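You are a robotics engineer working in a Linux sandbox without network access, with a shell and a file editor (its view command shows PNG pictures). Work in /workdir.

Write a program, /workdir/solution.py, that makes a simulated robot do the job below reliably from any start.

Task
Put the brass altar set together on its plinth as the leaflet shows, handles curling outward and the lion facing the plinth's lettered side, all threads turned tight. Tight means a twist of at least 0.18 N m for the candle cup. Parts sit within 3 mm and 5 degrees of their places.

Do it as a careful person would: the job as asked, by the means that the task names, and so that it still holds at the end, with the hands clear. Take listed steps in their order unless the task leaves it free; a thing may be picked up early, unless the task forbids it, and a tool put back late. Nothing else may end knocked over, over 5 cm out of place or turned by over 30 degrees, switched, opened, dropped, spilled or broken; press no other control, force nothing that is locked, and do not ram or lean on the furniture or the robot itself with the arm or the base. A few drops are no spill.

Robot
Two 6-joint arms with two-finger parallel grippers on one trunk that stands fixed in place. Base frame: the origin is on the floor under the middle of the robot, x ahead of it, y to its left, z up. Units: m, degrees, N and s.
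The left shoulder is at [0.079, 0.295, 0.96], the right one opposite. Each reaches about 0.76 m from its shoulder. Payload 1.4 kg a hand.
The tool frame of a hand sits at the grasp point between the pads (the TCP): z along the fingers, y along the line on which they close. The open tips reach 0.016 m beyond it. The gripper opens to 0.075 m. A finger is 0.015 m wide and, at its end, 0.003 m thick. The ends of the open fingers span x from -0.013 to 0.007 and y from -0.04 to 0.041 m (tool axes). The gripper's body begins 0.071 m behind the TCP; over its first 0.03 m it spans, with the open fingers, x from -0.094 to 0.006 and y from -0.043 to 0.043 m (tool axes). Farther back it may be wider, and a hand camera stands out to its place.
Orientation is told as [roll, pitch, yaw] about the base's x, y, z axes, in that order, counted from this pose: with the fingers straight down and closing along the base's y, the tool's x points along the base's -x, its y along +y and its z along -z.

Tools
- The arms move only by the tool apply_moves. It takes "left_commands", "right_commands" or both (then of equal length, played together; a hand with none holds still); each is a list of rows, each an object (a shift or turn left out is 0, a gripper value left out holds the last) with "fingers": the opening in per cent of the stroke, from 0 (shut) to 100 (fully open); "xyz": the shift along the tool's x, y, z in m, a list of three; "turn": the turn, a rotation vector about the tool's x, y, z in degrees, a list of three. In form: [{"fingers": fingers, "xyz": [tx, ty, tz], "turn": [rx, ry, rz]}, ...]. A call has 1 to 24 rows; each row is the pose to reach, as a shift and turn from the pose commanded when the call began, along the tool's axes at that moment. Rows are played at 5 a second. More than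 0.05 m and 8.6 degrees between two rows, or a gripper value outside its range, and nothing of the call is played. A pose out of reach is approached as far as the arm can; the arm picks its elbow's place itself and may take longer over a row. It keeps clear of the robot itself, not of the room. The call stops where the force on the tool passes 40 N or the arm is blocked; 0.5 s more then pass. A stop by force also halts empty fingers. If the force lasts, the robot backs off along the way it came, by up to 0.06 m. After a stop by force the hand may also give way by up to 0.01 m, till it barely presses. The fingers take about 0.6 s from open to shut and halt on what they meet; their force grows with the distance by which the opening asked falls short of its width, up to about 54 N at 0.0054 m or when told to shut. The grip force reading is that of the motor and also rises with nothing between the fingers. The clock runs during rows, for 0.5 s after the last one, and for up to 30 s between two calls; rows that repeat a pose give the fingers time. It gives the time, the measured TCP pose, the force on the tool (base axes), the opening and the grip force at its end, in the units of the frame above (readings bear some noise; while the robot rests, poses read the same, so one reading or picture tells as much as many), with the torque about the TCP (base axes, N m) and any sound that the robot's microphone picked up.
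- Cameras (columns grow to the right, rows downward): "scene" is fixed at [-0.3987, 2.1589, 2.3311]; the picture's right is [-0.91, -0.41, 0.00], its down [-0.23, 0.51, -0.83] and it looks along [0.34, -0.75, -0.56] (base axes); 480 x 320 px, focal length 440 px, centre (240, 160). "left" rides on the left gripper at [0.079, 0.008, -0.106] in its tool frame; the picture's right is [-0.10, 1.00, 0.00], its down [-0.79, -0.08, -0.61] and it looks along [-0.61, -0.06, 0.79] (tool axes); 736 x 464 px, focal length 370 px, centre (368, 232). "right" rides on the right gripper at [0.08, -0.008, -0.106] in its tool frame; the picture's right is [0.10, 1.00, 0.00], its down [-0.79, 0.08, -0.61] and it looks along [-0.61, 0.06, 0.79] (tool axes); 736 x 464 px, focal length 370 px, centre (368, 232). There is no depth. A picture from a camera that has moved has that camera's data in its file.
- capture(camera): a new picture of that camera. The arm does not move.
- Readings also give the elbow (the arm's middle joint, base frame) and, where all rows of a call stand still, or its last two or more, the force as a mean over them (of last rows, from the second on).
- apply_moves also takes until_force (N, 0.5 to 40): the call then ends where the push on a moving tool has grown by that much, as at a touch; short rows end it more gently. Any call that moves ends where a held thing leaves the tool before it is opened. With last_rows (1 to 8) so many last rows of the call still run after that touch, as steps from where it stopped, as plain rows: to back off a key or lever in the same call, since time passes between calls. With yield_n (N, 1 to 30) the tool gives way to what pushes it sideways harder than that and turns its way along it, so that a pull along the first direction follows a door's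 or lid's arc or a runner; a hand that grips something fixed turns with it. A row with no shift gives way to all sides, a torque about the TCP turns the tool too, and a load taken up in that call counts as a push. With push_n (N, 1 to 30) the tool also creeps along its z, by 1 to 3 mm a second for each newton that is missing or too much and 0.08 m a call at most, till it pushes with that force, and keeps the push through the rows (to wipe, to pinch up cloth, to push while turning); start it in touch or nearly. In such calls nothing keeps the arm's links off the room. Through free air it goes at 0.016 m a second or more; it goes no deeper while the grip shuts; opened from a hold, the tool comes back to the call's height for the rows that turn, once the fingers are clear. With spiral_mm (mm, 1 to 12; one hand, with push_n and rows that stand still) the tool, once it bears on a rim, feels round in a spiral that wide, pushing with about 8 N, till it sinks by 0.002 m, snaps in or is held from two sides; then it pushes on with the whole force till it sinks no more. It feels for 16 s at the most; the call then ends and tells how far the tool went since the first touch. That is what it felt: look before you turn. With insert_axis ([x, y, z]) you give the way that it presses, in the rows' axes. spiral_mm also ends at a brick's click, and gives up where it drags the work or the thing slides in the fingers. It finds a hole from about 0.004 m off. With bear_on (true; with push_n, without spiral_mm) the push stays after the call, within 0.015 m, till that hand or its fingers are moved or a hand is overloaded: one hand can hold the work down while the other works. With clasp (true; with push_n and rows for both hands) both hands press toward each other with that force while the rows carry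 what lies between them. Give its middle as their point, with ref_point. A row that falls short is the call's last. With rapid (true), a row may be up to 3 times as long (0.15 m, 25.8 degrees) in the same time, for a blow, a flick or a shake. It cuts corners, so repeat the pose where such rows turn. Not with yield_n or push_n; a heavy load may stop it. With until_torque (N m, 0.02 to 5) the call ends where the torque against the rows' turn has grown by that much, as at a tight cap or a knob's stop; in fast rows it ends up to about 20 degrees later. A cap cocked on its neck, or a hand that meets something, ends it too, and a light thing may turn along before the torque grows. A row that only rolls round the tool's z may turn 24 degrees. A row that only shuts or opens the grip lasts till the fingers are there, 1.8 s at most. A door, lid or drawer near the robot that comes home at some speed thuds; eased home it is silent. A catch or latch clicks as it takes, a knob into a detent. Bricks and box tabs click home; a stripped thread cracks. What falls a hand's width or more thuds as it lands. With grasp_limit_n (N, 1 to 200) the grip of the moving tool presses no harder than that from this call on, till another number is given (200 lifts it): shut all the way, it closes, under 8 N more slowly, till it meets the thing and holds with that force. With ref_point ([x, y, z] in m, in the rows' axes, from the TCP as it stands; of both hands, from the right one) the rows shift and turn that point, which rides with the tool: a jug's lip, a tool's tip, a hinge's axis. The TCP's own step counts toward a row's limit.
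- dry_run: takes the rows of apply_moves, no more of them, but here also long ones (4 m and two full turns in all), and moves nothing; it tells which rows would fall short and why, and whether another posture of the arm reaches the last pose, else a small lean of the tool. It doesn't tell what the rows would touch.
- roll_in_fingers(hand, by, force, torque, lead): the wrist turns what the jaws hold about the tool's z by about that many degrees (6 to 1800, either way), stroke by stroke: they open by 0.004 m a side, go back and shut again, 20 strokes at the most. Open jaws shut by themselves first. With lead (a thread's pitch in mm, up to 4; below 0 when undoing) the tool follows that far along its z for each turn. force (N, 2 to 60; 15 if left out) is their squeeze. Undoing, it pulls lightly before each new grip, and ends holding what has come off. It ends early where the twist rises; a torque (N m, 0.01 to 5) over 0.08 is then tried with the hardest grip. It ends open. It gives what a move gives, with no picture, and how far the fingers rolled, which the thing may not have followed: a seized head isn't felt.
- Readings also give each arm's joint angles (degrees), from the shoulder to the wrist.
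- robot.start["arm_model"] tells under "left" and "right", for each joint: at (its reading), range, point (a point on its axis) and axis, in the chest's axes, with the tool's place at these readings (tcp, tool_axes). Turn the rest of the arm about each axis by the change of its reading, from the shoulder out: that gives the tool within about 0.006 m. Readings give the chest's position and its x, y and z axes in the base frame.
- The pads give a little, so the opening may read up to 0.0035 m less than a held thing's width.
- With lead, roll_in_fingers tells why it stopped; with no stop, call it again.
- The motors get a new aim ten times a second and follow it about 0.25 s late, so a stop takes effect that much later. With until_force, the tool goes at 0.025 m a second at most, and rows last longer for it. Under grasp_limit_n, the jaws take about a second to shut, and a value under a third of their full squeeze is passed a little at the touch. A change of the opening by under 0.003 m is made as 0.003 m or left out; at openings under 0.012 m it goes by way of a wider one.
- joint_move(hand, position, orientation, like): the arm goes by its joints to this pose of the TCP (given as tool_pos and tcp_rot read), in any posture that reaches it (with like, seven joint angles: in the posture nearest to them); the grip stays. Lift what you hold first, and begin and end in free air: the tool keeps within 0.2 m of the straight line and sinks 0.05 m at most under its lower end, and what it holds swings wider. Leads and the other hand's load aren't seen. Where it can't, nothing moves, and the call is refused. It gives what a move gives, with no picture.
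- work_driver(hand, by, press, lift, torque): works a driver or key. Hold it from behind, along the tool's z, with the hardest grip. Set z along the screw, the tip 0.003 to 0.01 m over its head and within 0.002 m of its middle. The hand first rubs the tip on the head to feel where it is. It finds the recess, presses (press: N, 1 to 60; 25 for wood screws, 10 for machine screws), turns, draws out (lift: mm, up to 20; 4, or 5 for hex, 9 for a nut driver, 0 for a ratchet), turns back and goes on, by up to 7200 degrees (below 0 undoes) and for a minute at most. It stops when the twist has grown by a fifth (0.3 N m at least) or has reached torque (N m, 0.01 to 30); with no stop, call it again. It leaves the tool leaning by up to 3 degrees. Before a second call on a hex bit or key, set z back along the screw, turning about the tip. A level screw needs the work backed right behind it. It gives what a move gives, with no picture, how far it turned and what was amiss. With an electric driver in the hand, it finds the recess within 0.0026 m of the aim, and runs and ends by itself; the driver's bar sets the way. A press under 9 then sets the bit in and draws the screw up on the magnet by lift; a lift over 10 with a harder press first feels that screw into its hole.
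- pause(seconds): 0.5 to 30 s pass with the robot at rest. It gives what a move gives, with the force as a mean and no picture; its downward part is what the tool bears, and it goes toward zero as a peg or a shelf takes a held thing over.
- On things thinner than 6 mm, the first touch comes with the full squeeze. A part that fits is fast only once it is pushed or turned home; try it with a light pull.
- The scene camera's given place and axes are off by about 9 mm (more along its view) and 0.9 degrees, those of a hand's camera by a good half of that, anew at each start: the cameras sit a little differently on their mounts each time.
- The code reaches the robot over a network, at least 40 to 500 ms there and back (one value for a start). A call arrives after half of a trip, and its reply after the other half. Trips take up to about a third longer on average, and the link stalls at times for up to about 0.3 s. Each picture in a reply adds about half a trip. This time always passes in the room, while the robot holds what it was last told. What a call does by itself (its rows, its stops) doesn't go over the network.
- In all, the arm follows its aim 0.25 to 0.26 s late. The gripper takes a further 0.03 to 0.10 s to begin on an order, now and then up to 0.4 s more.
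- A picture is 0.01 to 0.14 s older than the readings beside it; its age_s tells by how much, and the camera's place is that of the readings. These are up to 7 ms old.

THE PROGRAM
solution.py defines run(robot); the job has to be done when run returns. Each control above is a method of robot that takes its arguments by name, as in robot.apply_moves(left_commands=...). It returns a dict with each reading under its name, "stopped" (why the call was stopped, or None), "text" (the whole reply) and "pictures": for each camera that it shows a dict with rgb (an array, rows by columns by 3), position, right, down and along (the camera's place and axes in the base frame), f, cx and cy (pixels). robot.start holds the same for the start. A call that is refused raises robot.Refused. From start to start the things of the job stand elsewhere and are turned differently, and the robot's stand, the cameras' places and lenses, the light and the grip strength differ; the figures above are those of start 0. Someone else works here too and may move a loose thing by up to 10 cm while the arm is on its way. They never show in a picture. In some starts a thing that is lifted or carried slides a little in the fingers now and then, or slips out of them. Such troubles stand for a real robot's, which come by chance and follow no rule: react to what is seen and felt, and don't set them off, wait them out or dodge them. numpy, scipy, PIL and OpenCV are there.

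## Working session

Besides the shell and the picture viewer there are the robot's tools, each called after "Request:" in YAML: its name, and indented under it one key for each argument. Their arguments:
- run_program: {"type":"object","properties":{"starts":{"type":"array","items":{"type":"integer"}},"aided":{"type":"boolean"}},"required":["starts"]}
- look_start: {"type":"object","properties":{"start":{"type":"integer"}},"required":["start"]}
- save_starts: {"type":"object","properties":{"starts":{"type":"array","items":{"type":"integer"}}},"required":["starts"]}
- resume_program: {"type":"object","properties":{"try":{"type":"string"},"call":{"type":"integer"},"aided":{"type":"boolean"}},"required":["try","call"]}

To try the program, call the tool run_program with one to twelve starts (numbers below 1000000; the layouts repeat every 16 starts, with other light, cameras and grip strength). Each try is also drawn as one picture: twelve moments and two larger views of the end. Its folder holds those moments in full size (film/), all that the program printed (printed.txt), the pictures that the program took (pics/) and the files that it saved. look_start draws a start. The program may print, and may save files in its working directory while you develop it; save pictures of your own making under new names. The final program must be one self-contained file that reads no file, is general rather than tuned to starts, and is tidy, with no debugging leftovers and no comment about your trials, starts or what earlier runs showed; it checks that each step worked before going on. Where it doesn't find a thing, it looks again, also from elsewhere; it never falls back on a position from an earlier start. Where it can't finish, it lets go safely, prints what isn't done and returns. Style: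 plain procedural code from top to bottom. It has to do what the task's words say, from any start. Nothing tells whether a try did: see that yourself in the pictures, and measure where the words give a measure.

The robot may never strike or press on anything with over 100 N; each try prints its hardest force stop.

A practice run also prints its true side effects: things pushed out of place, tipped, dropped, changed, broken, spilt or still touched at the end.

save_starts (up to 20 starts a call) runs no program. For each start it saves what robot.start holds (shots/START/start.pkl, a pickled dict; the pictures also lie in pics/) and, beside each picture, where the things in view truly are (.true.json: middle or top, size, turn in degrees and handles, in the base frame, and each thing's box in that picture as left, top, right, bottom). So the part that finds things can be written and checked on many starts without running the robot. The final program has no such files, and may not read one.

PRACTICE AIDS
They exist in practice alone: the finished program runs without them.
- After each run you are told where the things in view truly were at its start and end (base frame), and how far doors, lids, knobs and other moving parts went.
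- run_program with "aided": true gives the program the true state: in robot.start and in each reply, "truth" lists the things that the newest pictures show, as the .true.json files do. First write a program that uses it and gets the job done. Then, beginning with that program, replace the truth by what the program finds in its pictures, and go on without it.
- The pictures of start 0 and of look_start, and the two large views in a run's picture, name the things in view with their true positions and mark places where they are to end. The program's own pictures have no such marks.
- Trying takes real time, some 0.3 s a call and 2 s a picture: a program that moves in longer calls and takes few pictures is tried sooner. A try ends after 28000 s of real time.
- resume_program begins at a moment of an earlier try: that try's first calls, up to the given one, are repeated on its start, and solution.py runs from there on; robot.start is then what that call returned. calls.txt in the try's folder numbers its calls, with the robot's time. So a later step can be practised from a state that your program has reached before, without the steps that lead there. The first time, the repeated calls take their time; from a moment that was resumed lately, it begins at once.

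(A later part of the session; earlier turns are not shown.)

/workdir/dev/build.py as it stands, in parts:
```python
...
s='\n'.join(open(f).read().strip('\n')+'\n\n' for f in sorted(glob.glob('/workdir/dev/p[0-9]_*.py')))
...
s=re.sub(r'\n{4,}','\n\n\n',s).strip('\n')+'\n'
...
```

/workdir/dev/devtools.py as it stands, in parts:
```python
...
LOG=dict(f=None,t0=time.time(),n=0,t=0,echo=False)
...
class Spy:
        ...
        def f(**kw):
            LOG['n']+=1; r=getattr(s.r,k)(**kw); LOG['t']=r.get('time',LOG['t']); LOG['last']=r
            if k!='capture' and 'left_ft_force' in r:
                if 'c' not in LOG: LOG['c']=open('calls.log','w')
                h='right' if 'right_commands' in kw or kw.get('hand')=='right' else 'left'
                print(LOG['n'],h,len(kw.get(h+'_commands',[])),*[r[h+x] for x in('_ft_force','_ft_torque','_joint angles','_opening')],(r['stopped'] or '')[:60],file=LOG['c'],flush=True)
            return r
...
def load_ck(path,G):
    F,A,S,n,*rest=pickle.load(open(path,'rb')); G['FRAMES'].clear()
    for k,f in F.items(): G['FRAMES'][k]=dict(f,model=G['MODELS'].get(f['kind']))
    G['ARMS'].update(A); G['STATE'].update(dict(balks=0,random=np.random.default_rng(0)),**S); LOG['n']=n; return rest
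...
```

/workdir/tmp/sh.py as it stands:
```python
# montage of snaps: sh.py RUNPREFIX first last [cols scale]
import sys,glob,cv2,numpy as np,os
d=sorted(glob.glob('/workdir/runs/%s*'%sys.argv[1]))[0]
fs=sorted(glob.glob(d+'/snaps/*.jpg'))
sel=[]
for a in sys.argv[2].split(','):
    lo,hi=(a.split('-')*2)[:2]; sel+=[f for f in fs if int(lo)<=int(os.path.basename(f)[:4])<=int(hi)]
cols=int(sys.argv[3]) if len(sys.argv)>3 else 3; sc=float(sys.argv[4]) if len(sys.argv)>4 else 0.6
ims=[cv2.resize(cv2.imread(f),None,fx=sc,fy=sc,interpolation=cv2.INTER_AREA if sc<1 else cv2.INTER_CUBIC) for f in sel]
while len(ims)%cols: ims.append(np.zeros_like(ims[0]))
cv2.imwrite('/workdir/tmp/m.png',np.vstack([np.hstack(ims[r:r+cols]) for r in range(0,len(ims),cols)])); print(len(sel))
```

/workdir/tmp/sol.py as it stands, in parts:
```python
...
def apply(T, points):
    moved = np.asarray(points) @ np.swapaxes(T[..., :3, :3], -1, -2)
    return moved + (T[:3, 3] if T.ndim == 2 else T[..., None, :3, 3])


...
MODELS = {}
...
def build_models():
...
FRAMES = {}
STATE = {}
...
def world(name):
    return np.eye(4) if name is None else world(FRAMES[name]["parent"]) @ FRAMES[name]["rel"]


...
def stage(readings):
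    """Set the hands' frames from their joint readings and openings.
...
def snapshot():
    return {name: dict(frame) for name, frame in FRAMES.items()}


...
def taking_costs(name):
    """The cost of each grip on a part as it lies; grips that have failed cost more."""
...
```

```bash
cd /workdir; grep -E "MOVE|SETB|PLACED|SCREW|DRAW|SHORT|stopped|forget|confirm|seated|misfit|closed|review|try " runs/048_start67/trace.txt | cut -c1-220 | sed -n 1,140p | grep -v "^\[28 " 
```

```text
[38 86 883] closed 28.90 29.50 60.50
[58 108 943] MOVE censer left place 0.04 57.00 39.85 40.00
[70 126 971] closed 56.20 57.00 60.10
[92 156 1067] seated? [-0.2   1.03  1.63] 0.18
[97 162 1084] PLACED censer
[97 162 1084]   misfit censer [ 0.2   0.25 -0.38] 0.90
[97 162 1086] MOVE ash cup left place 0.18 58.00 35.10 34.99
[108 183 1124] closed 56.40 58.00 59.70
[140 220 1236] seated? [0.79 0.09 0.03] 0.41
[145 226 1253] PLACED ash cup
[145 226 1253]   misfit ash cup [ 0.61  0.1  -0.06] 0.44
[145 226 1257] MOVE handle 1 left other hand 3.19 8.00 40.20 56.20
[159 257 1314] closed 6.50 8.00 60.50
[160 258 1317] SETBACK the handle 1 has left the fingers
[190 294 1424] review 12 censer 0.78/898 ash cup 0.97/240 handle 1 0.16/321 handle 2 0.97/460 lid 0.95/366 candlestick 1 0.97/792 candlestick 2 0.97/715 drip pan 1 0.98/532 drip pan 2 0.98/303 candle cup 1 0.99/222 candl
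[190 294 1425]   confirm handle 1 0.96 336
[190 294 1425]   misfit handle 1 [ 147.56    5.7  -119.47] 172.69
[190 294 1425]   misfit handle 2 [-102.51   18.74 -120.42] 127.26
[190 294 1425]   misfit lid [-142.69  193.68 -128.12] 23.79
[190 294 1425]   misfit candlestick 1 [  37.94 -352.72  -27.01] 25.68
[190 294 1425]   misfit candlestick 2 [ 131.93 -472.92  -27.43] 43.13
[190 294 1425]   misfit drip pan 1 [ -54.37  179.35 -104.65] 0.53
[190 294 1425]   misfit drip pan 2 [-279.63  149.59 -103.93] 0.27
[190 294 1425]   misfit candle cup 1 [-154.23  389.09 -123.02] 79.08
[190 294 1425]   misfit candle cup 2 [-219.57  673.5  -119.82] 0.26
[190 294 1435] DRAW handle 1 left 35.00 [-30.13  19.71   0.  ] [654.79 104.57 747.03]
[239 389 1621] review 12 censer 0.82/798 ash cup 0.97/226 handle 1 0.96/247 handle 2 0.97/354 lid 0.95/291 candlestick 1 0.96/728 candlestick 2 0.96/677 drip pan 1 0.95/491 drip pan 2 0.98/288 candle cup 1 0.99/208 candl
[239 389 1622]   confirm handle 1 0.97 238
[239 389 1622]   misfit handle 1 [ 118.66   21.82 -124.49] 171.92
[239 389 1622]   misfit handle 2 [-102.66   18.5  -120.3 ] 127.17
[239 389 1622]   misfit lid [-142.93  193.25 -128.03] 23.18
[239 389 1622]   misfit candlestick 1 [  37.94 -352.66  -26.95] 25.53
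[239 389 1622]   misfit candlestick 2 [ 131.98 -472.82  -27.24] 43.14
[239 389 1622]   misfit drip pan 1 [ -54.54  179.34 -104.46] 0.30
[239 389 1622]   misfit drip pan 2 [-279.51  149.27 -103.96] 0.21
[239 389 1622]   misfit candle cup 1 [-154.14  389.09 -123.35] 79.32
[239 389 1622]   misfit candle cup 2 [-219.64  672.92 -119.95] 0.30
[239 389 1633] SETBACK the handle 1 cannot be brought to its place from where it seems to be
[267 452 1767] review 12 censer 0.83/875 ash cup 0.97/222 handle 1 0.97/288 handle 2 0.96/555 lid 0.94/422 candlestick 1 0.97/746 candlestick 2 0.97/771 drip pan 1 0.94/563 drip pan 2 0.98/338 candle cup 1 0.98/233 candl
[267 452 1768]   confirm handle 1 0.96 280
[267 452 1768]   misfit handle 1 [ 117.8    21.52 -122.97] 171.91
[267 452 1768]   misfit handle 2 [-102.67   18.78 -120.44] 127.22
[267 452 1768]   misfit lid [-142.7   193.57 -128.03] 23.44
[267 452 1768]   misfit candlestick 1 [  37.84 -352.36  -26.79] 25.83
[267 452 1768]   misfit candlestick 2 [ 131.91 -472.64  -27.32] 43.13
[267 452 1768]   misfit drip pan 1 [ -54.4   179.09 -104.64] 0.23
[267 452 1768]   misfit drip pan 2 [-279.59  149.31 -103.89] 0.12
[267 452 1768]   misfit candle cup 1 [-153.95  388.65 -123.37] 79.28
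[267 452 1768]   misfit candle cup 2 [-219.88  672.85 -119.69] 0.12
[267 452 1788] SETBACK the handle 1 cannot be brought to its place from where it seems to be
[295 516 1937] review 12 censer 0.81/825 ash cup 0.98/185 handle 1 0.95/173 handle 2 0.97/510 lid 0.95/426 candlestick 1 0.97/815 candlestick 2 0.97/738 drip pan 1 0.94/604 drip pan 2 0.97/474 candle cup 1 0.98/277 candl
[295 516 1939]   confirm handle 1 0.93 175
[295 516 1939]   misfit handle 1 [ 117.77   21.96 -122.84] 172.49
[295 516 1939]   misfit handle 2 [-102.49   18.77 -120.49] 127.36
[295 516 1939]   misfit lid [-142.6   193.57 -128.06] 23.02
[295 516 1939]   misfit candlestick 1 [  37.96 -352.48  -26.84] 25.82
[295 516 1939]   misfit candlestick 2 [ 131.5  -472.69  -27.17] 43.08
[295 516 1939]   misfit drip pan 1 [ -54.38  179.1  -104.7 ] 0.27
[295 516 1939]   misfit drip pan 2 [-279.25  149.28 -103.95] 0.08
[295 516 1939]   misfit candle cup 1 [-154.06  388.7  -123.19] 79.18
[295 516 1939]   misfit candle cup 2 [-219.41  672.94 -119.81] 0.22
[295 516 1973] DRAW handle 1 left 40.00 [-7.73 35.16  0.  ] [624.49 120.93 747.03]
[344 608 2117] review 12 censer 0.77/643 ash cup 0.98/209 handle 1 0.08/181 handle 2 0.98/357 lid 0.96/333 candlestick 1 0.98/915 candlestick 2 0.97/699 drip pan 1 0.97/395 drip pan 2 0.99/263 candle cup 1 0.98/174 candl
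[344 608 2118]   confirm handle 1 0.90 142
[344 608 2118]   misfit handle 1 [ 118.89   26.06 -121.69] 172.76
[344 608 2118]   misfit handle 2 [-102.59   18.37 -120.13] 127.27
[344 608 2118]   misfit lid [-142.83  193.18 -127.96] 23.29
[344 608 2118]   misfit candlestick 1 [  38.39 -352.64  -26.89] 25.72
[344 608 2118]   misfit candlestick 2 [ 132.21 -472.64  -27.26] 43.00
[344 608 2118]   misfit drip pan 1 [ -54.58  179.17 -104.69] 0.35
[344 608 2118]   misfit drip pan 2 [-279.43  149.09 -103.97] 0.25
[344 608 2118]   misfit candle cup 1 [-154.53  388.71 -123.2 ] 79.24
[344 608 2118]   misfit candle cup 2 [-219.89  672.62 -119.78] 0.38
[344 608 2126] DRAW handle 1 left 45.00 [-8.  35.1  0. ] [625.32 125.52 747.03]
[392 694 2258] review 12 censer 0.79/779 ash cup 0.97/257 handle 1 0.96/196 handle 2 0.98/521 lid 0.95/476 candlestick 1 0.97/720 candlestick 2 0.98/602 drip pan 1 0.94/522 drip pan 2 0.96/209 candle cup 1 0.98/166 candl
[392 694 2259]   confirm handle 1 0.95 203
[392 694 2259]   misfit handle 1 [ 113.52   50.83 -122.38] 170.94
[392 694 2259]   misfit handle 2 [-102.63   18.82 -120.4 ] 127.34
[392 694 2259]   misfit lid [-142.8   193.41 -127.83] 23.88
[392 694 2259]   misfit candlestick 1 [  38.15 -352.2   -26.6 ] 25.68
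[392 694 2259]   misfit candlestick 2 [ 132.39 -472.57  -27.38] 43.20
[392 694 2259]   misfit drip pan 1 [ -54.76  179.12 -104.71] 0.32
```

View /workdir/runs/048_start67/film.png

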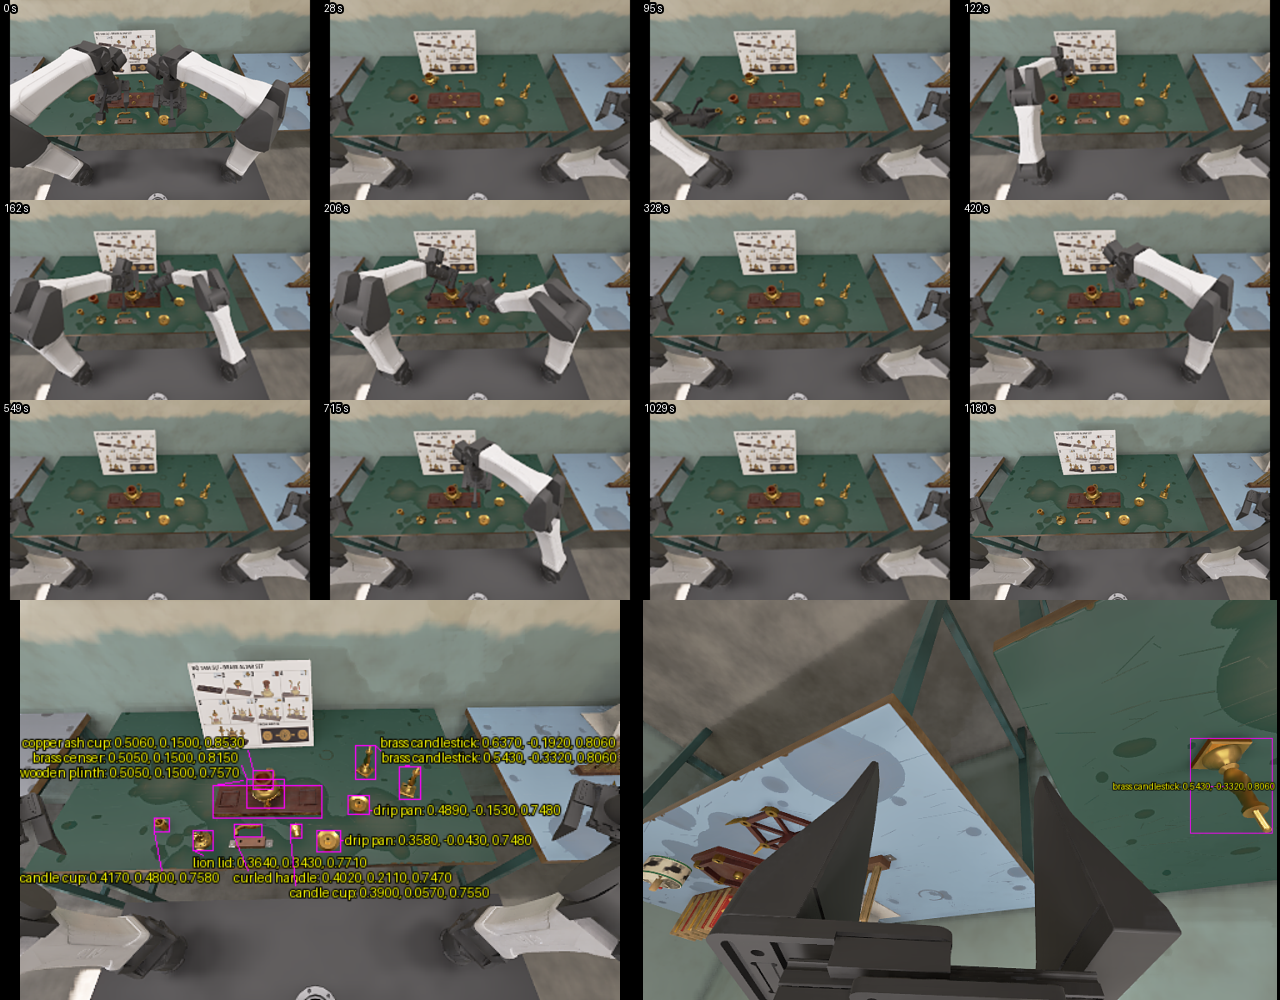

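```bash
cd /workdir; grep -E "MOVE|SETB|PLACED|SCREW|DRAW|SHORT|stopped|forget|misfit handle 1|closed|grasp error|CK" runs/048_start67/trace.txt | cut -c1-200; ls runs/048_start67/ck; ls runs/048_start67/snaps | tr '\n' ' '; sed -n 150,165p runs/048_start67/calls.log | cut -c1-200
```

```text
[28 39 501] CK censer
[28 39 831] MOVE candle cup 2 left table 1.10 29.50 39.09 40.00
[37 84 881] grasp error [ 0.12 -0.21 -1.13 -0.18  0.05  0.12]
[38 86 883] closed 28.90 29.50 60.50
[58 108 941] CK censer
[58 108 943] MOVE censer left place 0.04 57.00 39.85 40.00
[69 124 968] grasp error [-0.03  0.31 -0.44  0.13  0.17  0.14]
[70 126 971] closed 56.20 57.00 60.10
[97 162 1084] PLACED censer
[97 162 1084] CK ash cup
[97 162 1086] MOVE ash cup left place 0.18 58.00 35.10 34.99
[107 182 1121] grasp error [-0.55 -0.76  0.27 -0.05  0.09  0.24]
[108 183 1124] closed 56.40 58.00 59.70
[145 226 1253] PLACED ash cup
[145 226 1253] CK handle 1
[145 226 1257] MOVE handle 1 left other hand 3.19 8.00 40.20 56.20
[158 256 1313] grasp error [ 0.66 -0.24 -0.3  -0.09 -0.02  0.22]
[159 257 1314] closed 6.50 8.00 60.50
[160 258 1317] SETBACK the handle 1 has left the fingers
[190 294 1425]   misfit handle 1 [ 147.56    5.7  -119.47] 172.69
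[190 294 1425] CK handle 1
[190 294 1435] DRAW handle 1 left 35.00 [-30.13  19.71   0.  ] [654.79 104.57 747.03]
[239 389 1622]   misfit handle 1 [ 118.66   21.82 -124.49] 171.92
[239 389 1622] CK handle 1
[239 389 1633] SETBACK the handle 1 cannot be brought to its place from where it seems to be
[267 452 1768]   misfit handle 1 [ 117.8    21.52 -122.97] 171.91
[267 452 1768] CK handle 1
[267 452 1788] SETBACK the handle 1 cannot be brought to its place from where it seems to be
[295 516 1939]   misfit handle 1 [ 117.77   21.96 -122.84] 172.49
[295 516 1939] CK handle 1
[295 516 1973] DRAW handle 1 left 40.00 [-7.73 35.16  0.  ] [624.49 120.93 747.03]
[344 608 2118]   misfit handle 1 [ 118.89   26.06 -121.69] 172.76
[344 608 2118] CK handle 1
[344 608 2126] DRAW handle 1 left 45.00 [-8.  35.1  0. ] [625.32 125.52 747.03]
[392 694 2259]   misfit handle 1 [ 113.52   50.83 -122.38] 170.94
[392 694 2259] CK handle 1
[392 694 2276] SETBACK the handle 1 cannot be brought to its place from where it seems to be
[412 742 2350]   misfit handle 1 [ 112.96   47.79 -122.82] 171.61
[412 742 2350] CK handle 1
[412 742 2372] SETBACK the handle 1 cannot be brought to its place from where it seems to be
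[440 792 2468]   misfit handle 1 [ 112.58   48.68 -122.82] 171.53
[440 792 2468] CK handle 1
[440 792 2486] SETBACK the handle 1 cannot be brought to its place from where it seems to be
[468 850 2590]   misfit handle 1 [ 113.14   49.68 -122.28] 171.80
[468 850 2590] CK handle 1
[468 850 2609] SETBACK the handle 1 cannot be brought to its place from where it seems to be
[494 906 2721]   misfit handle 1 [ 113.79   49.79 -122.94] 172.13
[494 906 2721] CK handle 1
[494 906 2738] SETBACK the handle 1 cannot be brought to its place from where it seems to be
[522 955 2822]   misfit handle 1 [ 112.78   50.45 -122.82] 171.43
[522 955 2822] CK handle 1
[522 955 2830] SETBACK the handle 1 cannot be brought to its place from where it seems to be
[550 1005 2911]   misfit handle 1 [ 112.75   48.91 -122.64] 171.63
[550 1005 2911] CK handle 1
[550 1005 2917] SETBACK the handle 1 cannot be brought to its place from where it seems to be
[578 1057 3004]   misfit handle 1 [ 111.81   48.67 -122.65] 171.64
[578 1057 3004] CK handle 1
[578 1057 3010] SETBACK the handle 1 cannot be brought to its place from where it seems to be
[606 1108 3105]   misfit handle 1 [ 112.82   49.21 -122.72] 171.38
[606 1108 3105] CK handle 1
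[606 1108 3112] SETBACK the handle 1 cannot be brought to its place from where it seems to be
[634 1158 3200]   misfit handle 1 [ 113.14   49.64 -123.67] 171.96
[634 1158 3200] CK handle 1
[634 1158 3207] SETBACK the handle 1 cannot be brought to its place from where it seems to be
0028.pkl
0058.pkl
0097.pkl
0145.pkl
0190.pkl
0239.pkl
0267.pkl
0295.pkl
0344.pkl
0392.pkl
0412.pkl
0440.pkl
0468.pkl
0494.pkl
0522.pkl
0550.pkl
0578.pkl
0606.pkl
0634.pkl
0032a.jpg 0034a.jpg 0040a.jpg 0043a.jpg 0058a.jpg 0061a.jpg 0063a.jpg 0072a.jpg 0076a.jpg 0076b.jpg 0080a.jpg 0080b.jpg 0092a.jpg 0092b.jpg 0097a.jpg 0097b.jpg 0101a.jpg 0103a.jpg 0110a.jpg 0114a.jpg 0114b.jpg 0117a.jpg 0117b.jpg 0140a.jpg 0140b.jpg 0145a.jpg 0145b.jpg 0150a.jpg 0153a.jpg 0194a.jpg 0301a.jpg 0350a.jpg 204 left 1 [-4.9, 0.5, 1.0] [0.02, -0.03, -0.02] [11.2, 72.4, 0.0, 49.5, 25.4, 76.9, 81.8] 0.0 
205 left 1 [0.5, 0.3, 0.9] [0.02, 0.02, 0.0] [11.3, 72.4, 0.0, 49.5, 25.3, 77.0, 81.8] 0.0 
206 left 1 [-4.9, 0.8, 1.8] [-0.02, -0.04, 0.01] [11.2, 72.9, 0.0, 49.1, 25.3, 76.8, 81.5] 0.0 
207 left 1 [-4.6, 1.3, 0.3] [0.01, 0.01, 0.03] [11.2, 73.4, 0.0, 48.4, 25.3, 76.8, 81.5] 0.0 
208 left 1 [-4.7, 0.9, 1.7] [0.02, -0.01, 0.02] [11.2, 73.5, 0.0, 48.4, 25.1, 76.6, 81.5] 0.0 
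209 left 1 [-2.6, 0.5, 2.2] [0.03, -0.01, -0.02] [11.3, 73.5, 0.0, 48.4, 25.0, 76.6, 81.5] 0.0 
210 left 1 [-1.3, 0.6, 0.3] [-0.04, -0.06, 0.04] [11.2, 73.4, 0.0, 48.4, 25.0, 76.6, 81.5] 0.0 
211 left 12 [4.3, -1.7, 1.8] [0.05, 0.01, 0.04] [10.0, 64.2, 0.0, 68.9, 12.1, 75.1, 81.4] 0.0 
212 left 4 [0.1, -0.3, -1.2] [-0.03, -0.05, -0.03] [10.1, 61.1, 0.0, 69.2, 16.1, 75.2, 81.5] 0.0 
213 left 1 [3.3, 0.3, 0.4] [-0.01, -0.01, -0.01] [10.1, 60.9, 0.0, 69.1, 15.4, 75.2, 81.6] 0.0745 
214 right 1 [0.5, -0.4, 0.3] [-0.01, 0.01, 0.01] [-51.9, -2.8, 0.0, 99.9, 69.4, 90.3, -24.8] 0.0751 
215 left 21 [-1.1, 0.1, -0.5] [0.01, -0.02, 0.02] [-45.7, 4.2, 0.0, 92.9, 80.1, 86.9, -49.4] 0.0745 
217 left 4 [0.6, 1.5, -0.2] [-0.02, 0.03, -0.05] [-27.0, 10.6, 0.0, 88.6, 60.7, 86.2, -14.5] 0.0745 
219 left 7 [3.0, -1.1, 1.3] [-0.01, 0.02, 0.01] [17.2, 8.2, 0.0, 92.1, 59.4, 97.4, 16.7] 0.0745 
221 left 5 [0.1, 0.2, 0.6] [0.02, 0.0, 0.01] [7.5, -11.6, 0.0, 110.1, 81.8, 89.5, -1.8] 0.0745 
223 left 6 [-1.0, 2.2, -1.5] [0.01, -0.05, -0.03] [52.0, 14.6, 0.0, 81.9, 83.6, 88.8, 29.3] 0.0745 
```

```bash
cd /workdir; cat tmp/t31.py; cat tmp/t25.py; cat tmp/t4.py; cat tmp/res.sh
```

```text
import os; os.environ['OPENBLAS_NUM_THREADS']='1'
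import sys,glob,re,time; sys.path.insert(0,'tmp'); sys.path.insert(0,'dev')
import sol, devtools, numpy as np
from sol import *
G=vars(sol); devtools.LOG['echo']=True
build_models()
devtools.load_ck('runs/044_start43/ck/0060.pkl',G); stage(STATE['readings'])
t=time.time(); tools,widths,costs=grasps_on('censer'); print(time.time()-t,np.unique(widths,return_counts=True))
c=taking_costs('censer')[0]; n=len(tools)
for w in np.unique(widths): print(w, c[:n][widths==w].min(), np.isfinite(c[:n][widths==w]).sum())
t=time.time(); m=plan('censer'); print(time.time()-t,m['cost'],m['to'],m['grip']['width'],lean(m['pose']),m['pose'][:3,3])
from t14 import *
def desc(n,m):
    g=m['grip']; a=180-lean(world(n)@g['grasp']); b=180-lean(m['pose']@g['grasp'])
    return ' %s%.1f w%.0f %.0f>%s%.0f'%(g['hand'][0].upper(),m['cost'],g['width']*1e3,a,m['to'][0],b)
rng=np.random.default_rng(int(sys.argv[1]))
for n in sys.argv[2:]:
    advance(0,n); k=PARTS[n]
    for ri in range(len(MODELS[k]['rests'])):
      rest=MODELS[k]['rests'][ri]
      for rep in range(2):
        s=int(rng.integers(16)); advance(s,n); rest=MODELS[k]['rests'][ri]
        for _ in range(500):
            p=np.r_[world('plinth')[:2,3]+rng.uniform([-0.2,-0.3],[0.03,0.3]),table_height()]
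            T=shift(*p)@turn('z',rng.uniform(0,360))@rest
            if overlap_depth(k,T,obstacles(n))<-0.004 and inside_table(apply(T,MODELS[k]['skin'])).min()>0.005: break
        put(n,T,'table'); o=''; t0=time.time()
        for it in range(6):
            m=plan(n)
            if not np.isfinite(m['cost']):
                h,Tt,pull=drawing_stroke(n)
                if h is None: o+=' FAIL'; break
                o+=' DRAW'; put(n,shift(*pull*0.7)@world(n),'table'); continue
            o+=desc(n,m)
            if m['to']=='place': break
            if m['to']=='table': put(n,m['pose'],'table')
            else:
                kk=m['taker']; put(n,world(kk['hand'])@inverse(kk['grasp']),kk['hand']); ARMS[kk['hand']].update({'width':kk['width']})
        print(n,'rest',ri,'lean %.0f h %.0f'%(lean(rest),1e3*apply(rest,MODELS[k]['centre'])[2]),'lay',s,p[:2].round(2),round(time.time()-t0),'s',o,flush=True)
from sv import *
def desc(n,m):
    g=m['grip']; a=180-lean(world(n)@g['grasp']); b=180-lean(m['pose']@g['grasp'])
    return ' %s%.1f w%.0f %.0f>%s%.0f'%(g['hand'][0].upper(),m['cost'],g['width']*1e3,a,m['to'][0],b)
def drawit(n,out):
    h,T,pull=drawing_stroke(n)
    if h is None: out.append('NODRAW '+n); return False
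    out.append('DRAW %s %s%.0f'%(n,h[0].upper(),180-lean(T))); put(n,shift(*pull*(0.5 if 'cup' in n else 1))@world(n),'table'); return True
for s in map(int,sys.argv[1:]):
    restore(s); out=[]; t0=time.time(); pair_off(); L=list(PARTS)
    for i,n in enumerate(L):
        for j in range(i+1,len(L)):
          for rep in range(6):
            if apply(inverse(world("plinth")), world(L[j])[:3, 3])[1] < -0.06: break
            m=plan_ahead(L[j],L[i:j])
            if not m: break
            if np.isfinite(m['cost']): out.append('FETCH '+L[j]+desc(L[j],m)); put(L[j],m['pose'],'table')
            elif not drawit(L[j],out): break
        o=n+':'
        for it in range(6):
            m=plan(n)
            if not np.isfinite(m['cost']):
                if drawit(n,out): continue
                o+=' FAIL'; break
            o+=desc(n,m)
            if m['to']=='place': break
            if m['to']=='table': put(n,m['pose'],'table')
            else:
                k=m['taker']; put(n,world(k['hand'])@inverse(k['grasp']),k['hand']); ARMS[k['hand']].update({'width':k['width']})
        put(n,goal_of(n)@(shift(z=0.005) if 'candle cup' in n else np.eye(4)),PLACES[n][0]); out.append(o)
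        if 'candle cup' in n:
            h,_,sp,_=best_stroke(n); out.append('screw %s %s'%(h,sp))
    print(s,round(time.time()-t0),'|'.join(out).replace('candlestick ','st').replace('candle cup ','cup').replace('drip pan ','pan').replace('handle ','h'),flush=True)
# res.sh RUN CALL : prepare resume
ls /workdir/runs/$1*/ck/$(printf %04d $2).pkl > /workdir/tmp/resume.txt; cat /workdir/tmp/resume.txt; python3 /workdir/dev/build.py go
```

```bash
cd /workdir; grep -E "^(15[4-9]|16[0-3]) " runs/048_start67/calls.log | cut -c1-260; python3 tmp/sh.py 048_start67 150-350 2 0.95
```

```text
154 left 1 [-2.1, 0.8, 0.8] [0.04, -0.01, 0.0] [26.5, 70.2, 0.0, 46.0, 35.7, 119.4, 35.3] 0.0159 
155 left 1 [-4.0, 2.3, -0.4] [-0.02, -0.05, -0.01] [26.5, 70.9, 0.0, 44.8, 35.8, 119.4, 35.3] 0.0159 
156 left 2 [-4.1, 2.2, 1.4] [0.02, -0.03, 0.0] [25.7, 73.7, 0.0, 41.4, 36.1, 118.9, 33.9] 0.0159 
157 left 1 [-4.0, 2.2, 0.3] [0.02, -0.01, -0.03] [25.8, 73.7, 0.0, 41.4, 36.1, 118.9, 33.9] 0.0159 
158 left 1 [-3.2, 2.1, 0.4] [0.01, 0.0, 0.01] [25.6, 75.3, 0.0, 39.2, 36.8, 118.9, 33.9] 0.0159 
159 left 1 [-3.7, 1.7, 1.0] [0.02, -0.02, 0.01] [25.6, 75.6, 0.0, 38.4, 37.4, 118.9, 33.9] 0.0065 
160 left 4 [5.5, -3.0, -0.2] [0.0, 0.0, 0.01] [25.6, 74.7, 0.0, 35.3, 42.0, 118.8, 33.9] 0.0 
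161 left 1 [-0.4, 1.0, -0.2] [0.03, -0.01, -0.03] [25.5, 74.1, 0.0, 36.4, 41.3, 118.8, 33.9] 0.0159 
162 left 3 [4.9, -1.6, -1.3] [0.01, 0.01, -0.05] [26.4, 70.5, 0.0, 41.1, 40.6, 118.9, 34.5] 0.0159 
163 left 2 [5.2, -2.4, -0.1] [-0.01, -0.01, -0.03] [28.4, 62.5, 0.0, 49.4, 41.4, 119.8, 37.0] 0.0159 
5
```

View /workdir/tmp/m.png

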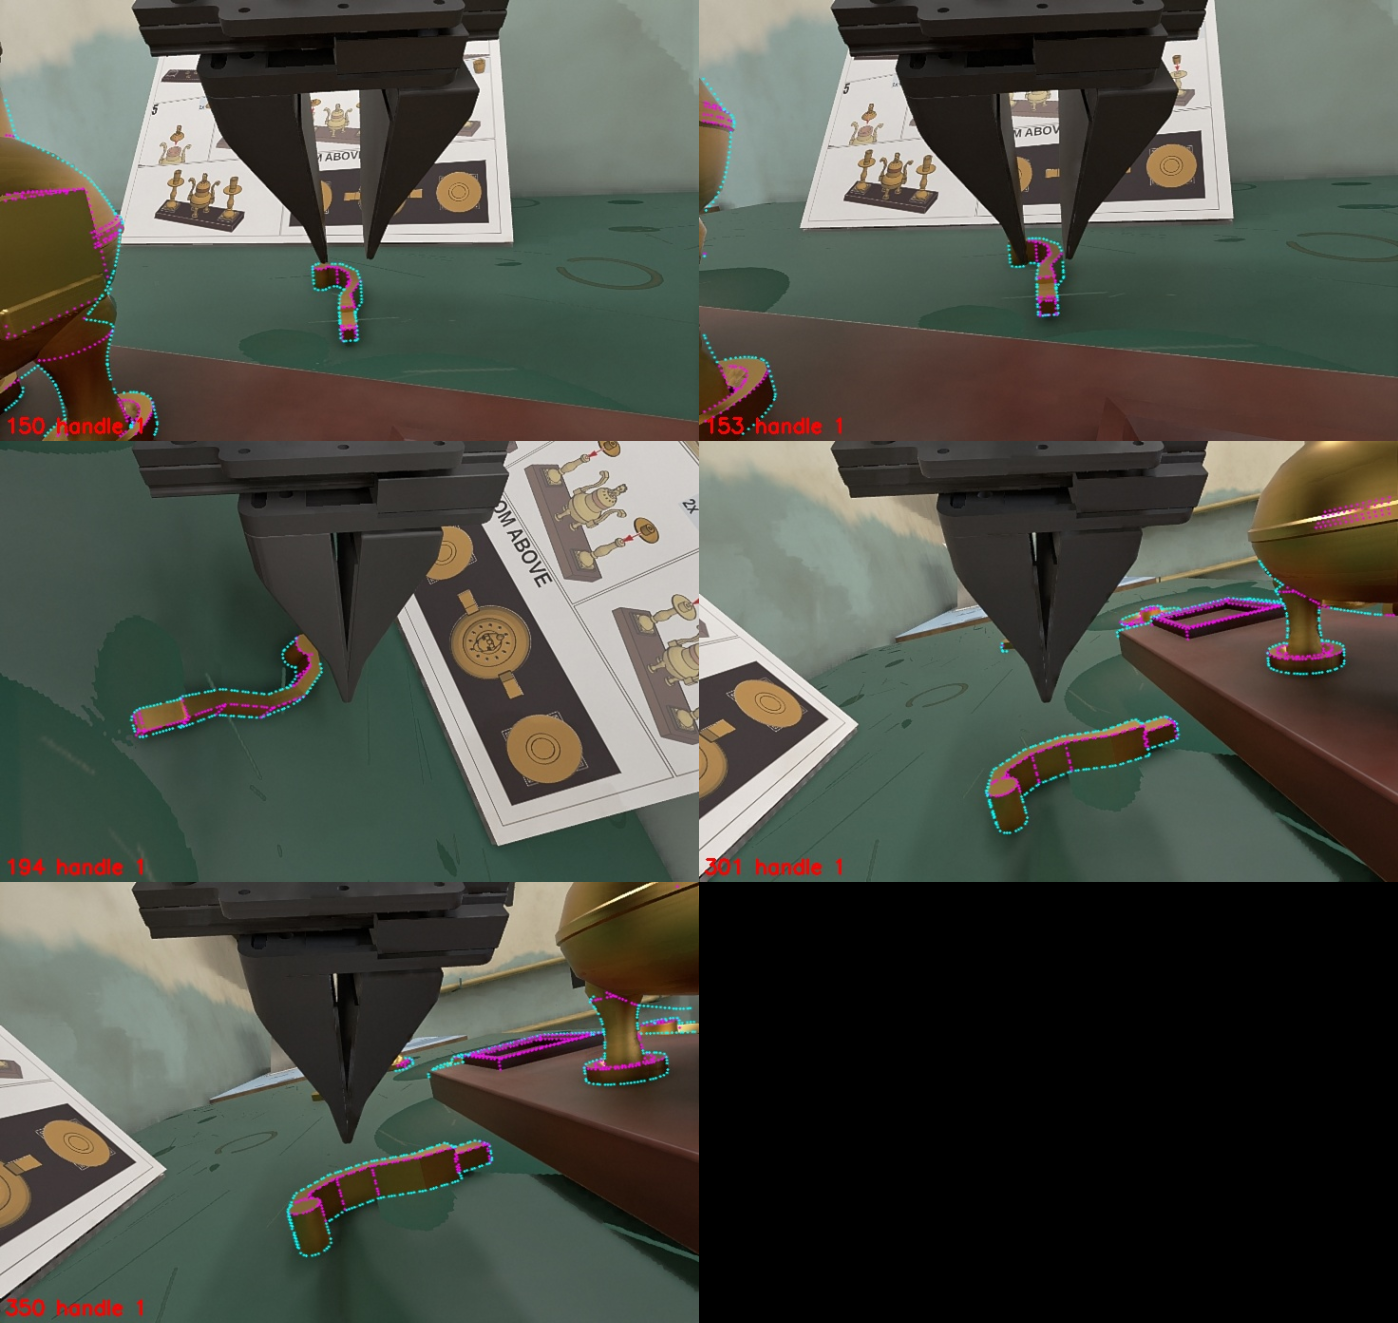

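```bash
cd /workdir; cat tmp/t14.py | head -30; cat tmp/sv.py; cat > tmp/t42.py <<'E'
import os; os.environ['OPENBLAS_NUM_THREADS']='1'
import sys,glob,re,time; sys.path.insert(0,'tmp'); sys.path.insert(0,'dev')
import sol, devtools, numpy as np
from sol import *
G=vars(sol); devtools.LOG['echo']=True
build_models()
def rep(tag,n):
    c=taking_costs(n).min(0); f=c[np.isfinite(c)]
    print(tag,apply(world(n),MODELS['handle']['centre']).round(3),'n',len(f),'min',f.min() if len(f) else None,'n<1.5',(f<1.5).sum(),flush=True)
for ck in ('0058','0145','0190','0239','0392'):
    devtools.load_ck('runs/048_start67/ck/%s.pkl'%ck,G); stage(STATE['readings'])
    rep(ck,'handle 1')
    if ck>'0058':
        fr=snapshot()
        del FRAMES['ash cup']; rep('   no ash cup','handle 1')
        del FRAMES['censer']; rep('   no censer','handle 1')
E
python3 tmp/t42.py; grep -n "def snapshot" -A12 dev/p3_frames.py
```

```text
from sv import *
def topview(mark=None,sc=700):
    im=np.full((int(0.75*sc),int(1.3*sc),3),40,np.uint8)
    px=lambda p:np.int32(np.c_[(0.7-p[:,1])*sc,(0.95-p[:,0])*sc])
    cv2.fillConvexPoly(im,px(STATE['top']),(60,80,50))
    for n in sorted(obstacles(),key=lambda n:n not in PLINTH):
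        col=(0,0,255) if n==mark else (60,60,120) if FRAMES[n]['model']['paint']=='wood' else (220,220,220) if n=='leaflet' else (40,190,220)
        for u in px(apply(world(n),FRAMES[n]['model']['skin'])): cv2.circle(im,tuple(map(int,u)),1,col,-1)
    return im
def advance(s,n):
    restore(s); pair_off()
    for m in PARTS:
        if m==n: break
        put(m,goal_of(m)@(shift(z=0.005) if 'candle cup' in m else np.eye(4)),PLACES[m][0])
if __name__=='__main__':
  ims=[]
  for a in sys.argv[1:]:
    s,n=a.split(':'); s=int(s); advance(s,n); g=grasps_of(PARTS[n]); N=len(g[0])
    st=taking_costs(n).min(0); go=station_costs(n,goal_of(n)[None],g,PLACES[n][2]+0.02)[0].min(0)
    print(s,n,world(n)[:3,3],'take L/R',np.isfinite(st[:N]).sum(),np.isfinite(st[N:]).sum(),st.min(),'place L/R',np.isfinite(go[:N]).sum(),np.isfinite(go[N:]).sum(),go.min(),'spots',len(free_spots(n)))
    im=topview(n); cv2.putText(im,a,(10,30),0,0.9,(255,255,255),2); ims.append(im)
  sheet(ims,'tmp/m.png',2)
import os; os.environ['OPENBLAS_NUM_THREADS']='1'
import sys,pickle,types,glob,time
os.system('python3 /workdir/dev/build.py')
sys.path.insert(0,'/workdir/tmp')
from sol import *
import devtools; devtools.LOG['echo']=True
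from truth import truth
def load(s,run='007'):
    V,d=pickle.load(open(f'/workdir/data/survey{s}.pkl','rb'))
    if not MODELS: build_models()
    FRAMES.clear(); set_up_arms(types.SimpleNamespace(start=d))
    return [make_view(v['rgb'],v['hand'],v['readings']) for v in V]
def sheet(ims,out,cols):
    ims=list(ims)
    while len(ims)%cols: ims.append(np.zeros_like(ims[0]))
    cv2.imwrite(out,np.vstack([np.hstack(ims[r:r+cols]) for r in range(0,len(ims),cols)]))
def half(i,f=0.62): return cv2.resize(i[::-1,::-1],None,fx=f,fy=f,interpolation=cv2.INTER_AREA)
def draw(v,names=None,sc=1):
    it=each([v]); next(it); im=cv2.resize(v['rgb'][:,:,::-1],None,fx=sc,fy=sc,interpolation=cv2.INTER_CUBIC)
    for n in names or [b for b in bodies() if b!='leaflet']:
        l=outline(v,n,2.5)
        if l:
            for u,o in zip(l['u'],l['outer']): cv2.circle(im,tuple(np.int32(((u+0.5)*sc-0.5)*16)),8*sc//2+4,(255,255,0) if o else (255,0,255),-1,cv2.LINE_AA,4)
    stage(STATE['readings']); return im
def true_poses(T):
    out=[]
    for t in T:
        k=[k for k in list(FOLDS)+['plinth'] if k in t['name']]
        if not k: continue
        k=k[0]; c=shift(*t['centre'])
        if k=='handle': P=c@turn('z',t['yaw'])@turn('x',t['tilt'])@shift(-.0059,0,-.0415)
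        elif k=='candle cup' and t['tilt']>20: P=c@turn('z',t['yaw']-90)@turn('x',t['tilt'])@shift(0,0,-.0185)
        else: P=c@turn('z',t['yaw'])@shift(0,0,-t['size'][2]/2)
        out.append((k,P))
    return out
def compare(s):
    P=true_poses(truth(s)); A=[p for k,p in P if k=='plinth'][0]; X=A@inverse(world('plinth')); o=[]
    for n in PARTS:
        if n not in FRAMES: o.append(n+' MISSING'); continue
        k=PARTS[n]; W=X@world(n); c=MODELS[k]['centre']
        p=min([p for kk,p in P if kk==k],key=lambda p:np.linalg.norm(apply(p,c)-apply(W,c)))
        a=np.degrees(np.arccos(np.clip(p[:3,2]@W[:3,2],-1,1))) if FOLDS[k]>4 else min(gap(p,W@S)[1] for S in symmetries(k))
        d=1e3*(apply(W,c)-apply(p,c))
        if np.abs(d).max()>2.5 or a>3: o.append('%s %s %.0f'%(n,','.join('%.0f'%x for x in d),a))
    print(s,'plinth off',np.round(1e3*(world('plinth')-A)[:3,3]),round(heading(X[:,0]),1),*[joint_errors(h).round(1) for h in SIDES],' | '.join(o),end='')
def restore(s):
    V=load(s); F,sl,top,er=pickle.load(open(f'/workdir/tmp/st{s}.pkl','rb'))
    for n,f in F.items(): FRAMES[n]=dict(f,model=MODELS.get(f['kind']))
    for v,x in zip(V,sl): v['slack']=x
    STATE['failures']=[]; STATE['balks']=0; STATE['surveys']=0; STATE['top']=top; stage(STATE['readings']); return V
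def true_scene(s):
    d=pickle.load(open(f'/workdir/shots/{s}/start.pkl','rb'))
    if not MODELS: build_models()
    FRAMES.clear(); set_up_arms(types.SimpleNamespace(start=d)); STATE['failures']=[]
    P=true_poses(truth(s))
    for k,T in P:
        n=k if k in PARTS or k=='plinth' else (k+' 1' if k+' 1' not in FRAMES else k+' 2')
        add_frame(n,'table',inverse(world('table'))@T,k)
    add_frame('rings','plinth',np.eye(4),'rings')
    p=world('plinth'); front=min(min(world(n)[0,3] for n in PARTS if n in FRAMES)-0.01,p[0,3]-0.2)
    STATE['top']=np.array([[front,-0.52],[0.95,-0.52],[0.95,0.75],[front,0.75]])
    add_frame('leaflet','table',shift(max(p[0,3]+0.23,max(world(n)[0,3] for n in PARTS if n in FRAMES and abs(world(n)[1,3]-0.24)<0.24)+0.15),0.24),'leaflet')
    for n in PARTS:
        if n in FRAMES: lay_down(n)
def replay(run,n,kind='obs'):
    import sol
    if not MODELS: build_models()
    r=devtools.load_ck(glob.glob('/workdir/runs/%s*/%s/%04d.pkl'%(run,kind,n))[0],vars(sol)); stage(STATE['readings'])
    if r: return [make_view(cv2.imdecode(b,1),h,q) for b,h,q in r[0]],r[1],r[2]
0058 [0.66 0.1  0.75] n 1 min 1.699443302428896 n<1.5 0
0145 [0.66 0.1  0.75] n 1 min 1.38399244097565 n<1.5 1
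   no ash cup [0.66 0.1  0.75] n 1 min 1.38399244097565 n<1.5 1
   no censer [0.66 0.1  0.75] n 2 min 1.38399244097565 n<1.5 1
0190 [0.66 0.1  0.75] n 0 min None n<1.5 0
   no ash cup [0.66 0.1  0.75] n 0 min None n<1.5 0
   no censer [0.66 0.1  0.75] n 3 min 0.6047749577563607 n<1.5 2
0239 [0.63 0.12 0.75] n 0 min None n<1.5 0
   no ash cup [0.63 0.12 0.75] n 0 min None n<1.5 0
   no censer [0.63 0.12 0.75] n 7 min 0.4014797151436384 n<1.5 6
0392 [0.62 0.15 0.75] n 0 min None n<1.5 0
   no ash cup [0.62 0.15 0.75] n 0 min None n<1.5 0
   no censer [0.62 0.15 0.75] n 10 min 0.3852985122868081 n<1.5 10
163:def snapshot():
164-    return {name: dict(frame) for name, frame in FRAMES.items()}
165-
166-
167-def roll_back(frames):
168-    FRAMES.update({name: dict(frame) for name, frame in frames.items()})
169-    stage(STATE["readings"])
170-
171-
172-def read_pose(reply, hand):
173-    R = Rotation.from_euler("xyz", reply[hand + "_tcp_rot"], degrees=True).as_matrix()
174-    return pose(R, reply[hand + "_tool_pos"]) @ FINGERS_DOWN
175-
```

```bash
cd /workdir; cat dev/p3_frames.py
```

```text
# ---------------------------------------------------------------- the scene: a tree of frames

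SIDES = {"left": 1, "right": -1}
FRAMES = {}
STATE = {}


class Setback(Exception):
    """A step went wrong in a way that another look and another try may mend."""


class Lost(Setback):
    """A thing is not where it was thought to be."""

    def __init__(self, name, how):
        super().__init__("the %s %s" % (name, how))
        self.name = name


def add_frame(name, parent, rel, kind=None):
    FRAMES[name] = dict(parent=parent, rel=rel, drift=np.zeros(6), kind=kind, model=MODELS.get(kind))


def lineage(name):
    return [] if name is None else [name] + lineage(FRAMES[name]["parent"])


def world(name):
    return np.eye(4) if name is None else world(FRAMES[name]["parent"]) @ FRAMES[name]["rel"]


def put(name, T, parent=None):
    """Give a frame the world pose T; from now on it rides on the parent."""
    FRAMES[name].update(parent=parent, rel=inverse(world(parent)) @ T, drift=np.zeros(6))


def nudge(name, x):
    """Shift a frame along, and turn it in place about, its parent's axes. For a hand or arm, x corrects joints."""
    frame = FRAMES[name]
    frame["drift"] = frame["drift"] + x
    frame["rel"] = pose(from_twist(x)[:3, :3] @ frame["rel"][:3, :3], frame["rel"][:3, 3] + x[:3])


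def spread(x, y, z, rx, ry, rz):
    """The covariance of a pose from its spreads in mm and degrees."""
    return np.diag(np.r_[np.array([x, y, z]) * MM, np.radians([rx, ry, rz])] ** 2)


def bodies():
    return [name for name, frame in FRAMES.items() if frame["model"] is not None]


def with_riders(name):
    """A body and all that sits on it."""
    return [part for part in bodies() if name in lineage(part)]


def obstacles(*skip):
    return [name for name in bodies() if lineage(name)[-1] not in SIDES and name not in skip]


def own_parts(hand):
    return [hand + " " + kind for kind in ("finger +", "finger -", "palm")]


def held(hand):
    return next((name for name in bodies() if FRAMES[name]["parent"] == hand and name not in own_parts(hand)), None)


def table_height():
    return world("table")[2, 3]


# ---------------------------------------------------------------- the arms

LIMITS = np.array([[-148, 173], [-88, 118], [30, 175], [-88, 88], [2, 178], [-118, 118]])
UPPER_ARM, FOREARM = 0.264, np.array([0.245, 0.06])
HOME, PARKED = np.array([0, 7, 102, 71, 90, 0]), np.array([-52, -3, 100, 70, 90, -25])
FINGERS_DOWN = turn("y", 180)
STROKE = 0.075
ARMS = {}


def other(hand):
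    return "right" if hand == "left" else "left"


def shoulder(hand):
    return STATE["chest"] @ shift(0.06, 0.3 * SIDES[hand])


def joint_frames(hand, q):
    """The frames of the six joints and of the tool."""
    side, q = SIDES[hand], np.moveaxis(q, -1, 0)
    frames = [ARMS[hand]["offset"] @ shoulder(hand) @ turn("z", -side * q[0])]
    for link in (shift(0.02) @ turn("y", q[1]), shift(z=UPPER_ARM) @ turn("y", q[2] - 90),
                 shift(FOREARM[0], 0, FOREARM[1]) @ turn("y", q[3]), shift(0.074) @ turn("z", side * (q[4] - 90)),
                 turn("x", -side * q[5]), shift(0.1663, 0, -0.044) @ turn("y", 90)):
        frames.append(frames[-1] @ link)
    return frames


def joint_levers(hand, frames, points):
    """How points on the tool move as each joint turns (points x 3 x 6)."""
    side = SIDES[hand]
    return np.stack([np.cross(sign * T[:3, k], points - T[:3, 3])
                     for T, k, sign in zip(frames, (2, 1, 1, 1, 2, 0), (-side, 1, 1, 1, side, -side))], -1)


def joint_angles(hand, T):
    """The joint angles of an arm without errors for tool poses."""
    side, T = SIDES[hand], inverse(shoulder(hand)) @ T
    wrist = T[..., :3, 3] - 0.1663 * T[..., :3, 2] - 0.044 * T[..., :3, 0]
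    slew = np.arctan2(wrist[..., 1], wrist[..., 0])
    c, s = np.cos(slew)[..., None], np.sin(slew)[..., None]
    ahead, across = c * T[..., 0, :3] + s * T[..., 1, :3], c * T[..., 1, :3] - s * T[..., 0, :3]
    yaw, pitch = np.arcsin(np.clip(across[..., 2], -1, 1)), np.arctan2(-T[..., 2, 2], ahead[..., 2])
    out = np.hypot(wrist[..., 0], wrist[..., 1]) - 0.02 - 0.074 * np.cos(pitch)
    high = wrist[..., 2] + 0.074 * np.sin(pitch)
    a, b, c = UPPER_ARM, np.hypot(*FOREARM), np.hypot(out, high)
    raised = np.arctan2(out, high) - np.arccos(np.clip((a * a + c * c - b * b) / (2 * a * c), -1, 1))
    bent = np.arccos(np.clip((c * c - a * a - b * b) / (2 * a * b), -1, 1)) + np.arctan2(*FOREARM[::-1])
    return np.degrees(np.stack([-side * slew, raised, bent, pitch - raised - bent + np.pi / 2, np.pi / 2 + side * yaw,
                                -side * np.arctan2(across[..., 0], across[..., 1])], -1))


def solve_joints(hand, T):
    """The joint angles for tool poses, and the degrees left to the nearest limit, as read and as the arm truly is."""
    q = joint_angles(hand, inverse(ARMS[hand]["offset"]) @ T)
    both = np.array([q - joint_errors(hand), joint_angles(hand, T)])
    return q, np.minimum(both - LIMITS[:, 0], LIMITS[:, 1] - both).min((0, -1))


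def leaning(azimuth, tilt, roll=0):
    """Fingers tilted from straight down toward an azimuth, then rolled."""
    return turn("z", azimuth) @ turn("y", -np.asarray(tilt)) @ FINGERS_DOWN @ turn("z", roll)


def joint_errors(hand):
    """What calibration found for the arm, and the correction for where the hand works now."""
    return np.degrees(FRAMES[hand + " arm"]["drift"] + FRAMES[hand]["drift"])


def joints(hand):
    return ARMS[hand]["read"] + joint_errors(hand)


def stage(readings):
    """Set the hands' frames from their joint readings and openings.

    An arm's joint errors come with an offset that leaves the tool's place right at the home posture."""
    for hand, (q, opening) in readings.items():
        arm, errors = ARMS[hand], np.degrees(FRAMES[hand + " arm"]["drift"])
        tools = joint_frames(hand, np.array([HOME, HOME + errors]))[-1]
        arm.update(read=q, opening=opening, offset=pose(p=(tools[0] - tools[1])[:3, 3]))
        arm["links"] = joint_frames(hand, joints(hand))
        FRAMES[hand]["rel"] = arm["links"][-1]
        FRAMES[hand + " finger +"]["rel"] = shift(y=opening / 2)
        FRAMES[hand + " finger -"]["rel"] = shift(y=-opening / 2)


def snapshot():
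    return {name: dict(frame) for name, frame in FRAMES.items()}


def roll_back(frames):
    FRAMES.update({name: dict(frame) for name, frame in frames.items()})
    stage(STATE["readings"])


def read_pose(reply, hand):
    R = Rotation.from_euler("xyz", reply[hand + "_tcp_rot"], degrees=True).as_matrix()
    return pose(R, reply[hand + "_tool_pos"]) @ FINGERS_DOWN


def camera_pose(picture):
    axes = np.array([picture["right"], picture["down"], picture["along"]]).T
    return pose(Rotation.from_matrix(axes).as_matrix(), picture["position"])


def note_pose(hand, T):
    ARMS[hand]["pose"] = T
    STATE["readings"] = {**STATE["readings"], hand: (joint_angles(hand, T), STATE["reply"][hand + "_opening"])}
    stage(STATE["readings"])


def take_readings(reply):
    STATE["reply"] = reply
    for hand in SIDES:
        note_pose(hand, read_pose(reply, hand))


def set_up_arms(robot):
    start = robot.start
    axes = Rotation.from_matrix(np.array(start["chest axes"]).T).as_matrix()
    STATE.update(robot=robot, chest=pose(axes, start["chest position"]), readings={}, balks=0)
    for hand in SIDES:
        picture = start["pictures"][hand]
        ARMS[hand] = dict(lens=np.array([picture["f"], picture["cx"] - 0.5, picture["cy"] - 0.5]), offset=np.eye(4),
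                          mount=inverse(read_pose(start, hand)) @ camera_pose(picture))
        for name in (hand, hand + " arm"):
            add_frame(name, None, np.eye(4))
        add_frame(hand + " camera", hand, ARMS[hand]["mount"])
        for name in own_parts(hand):
            add_frame(name, hand, np.eye(4), name[len(hand) + 1:])
    add_frame("table", None, shift(z=STATE["chest"][2, 3] - 0.22))
    take_readings(start)
```

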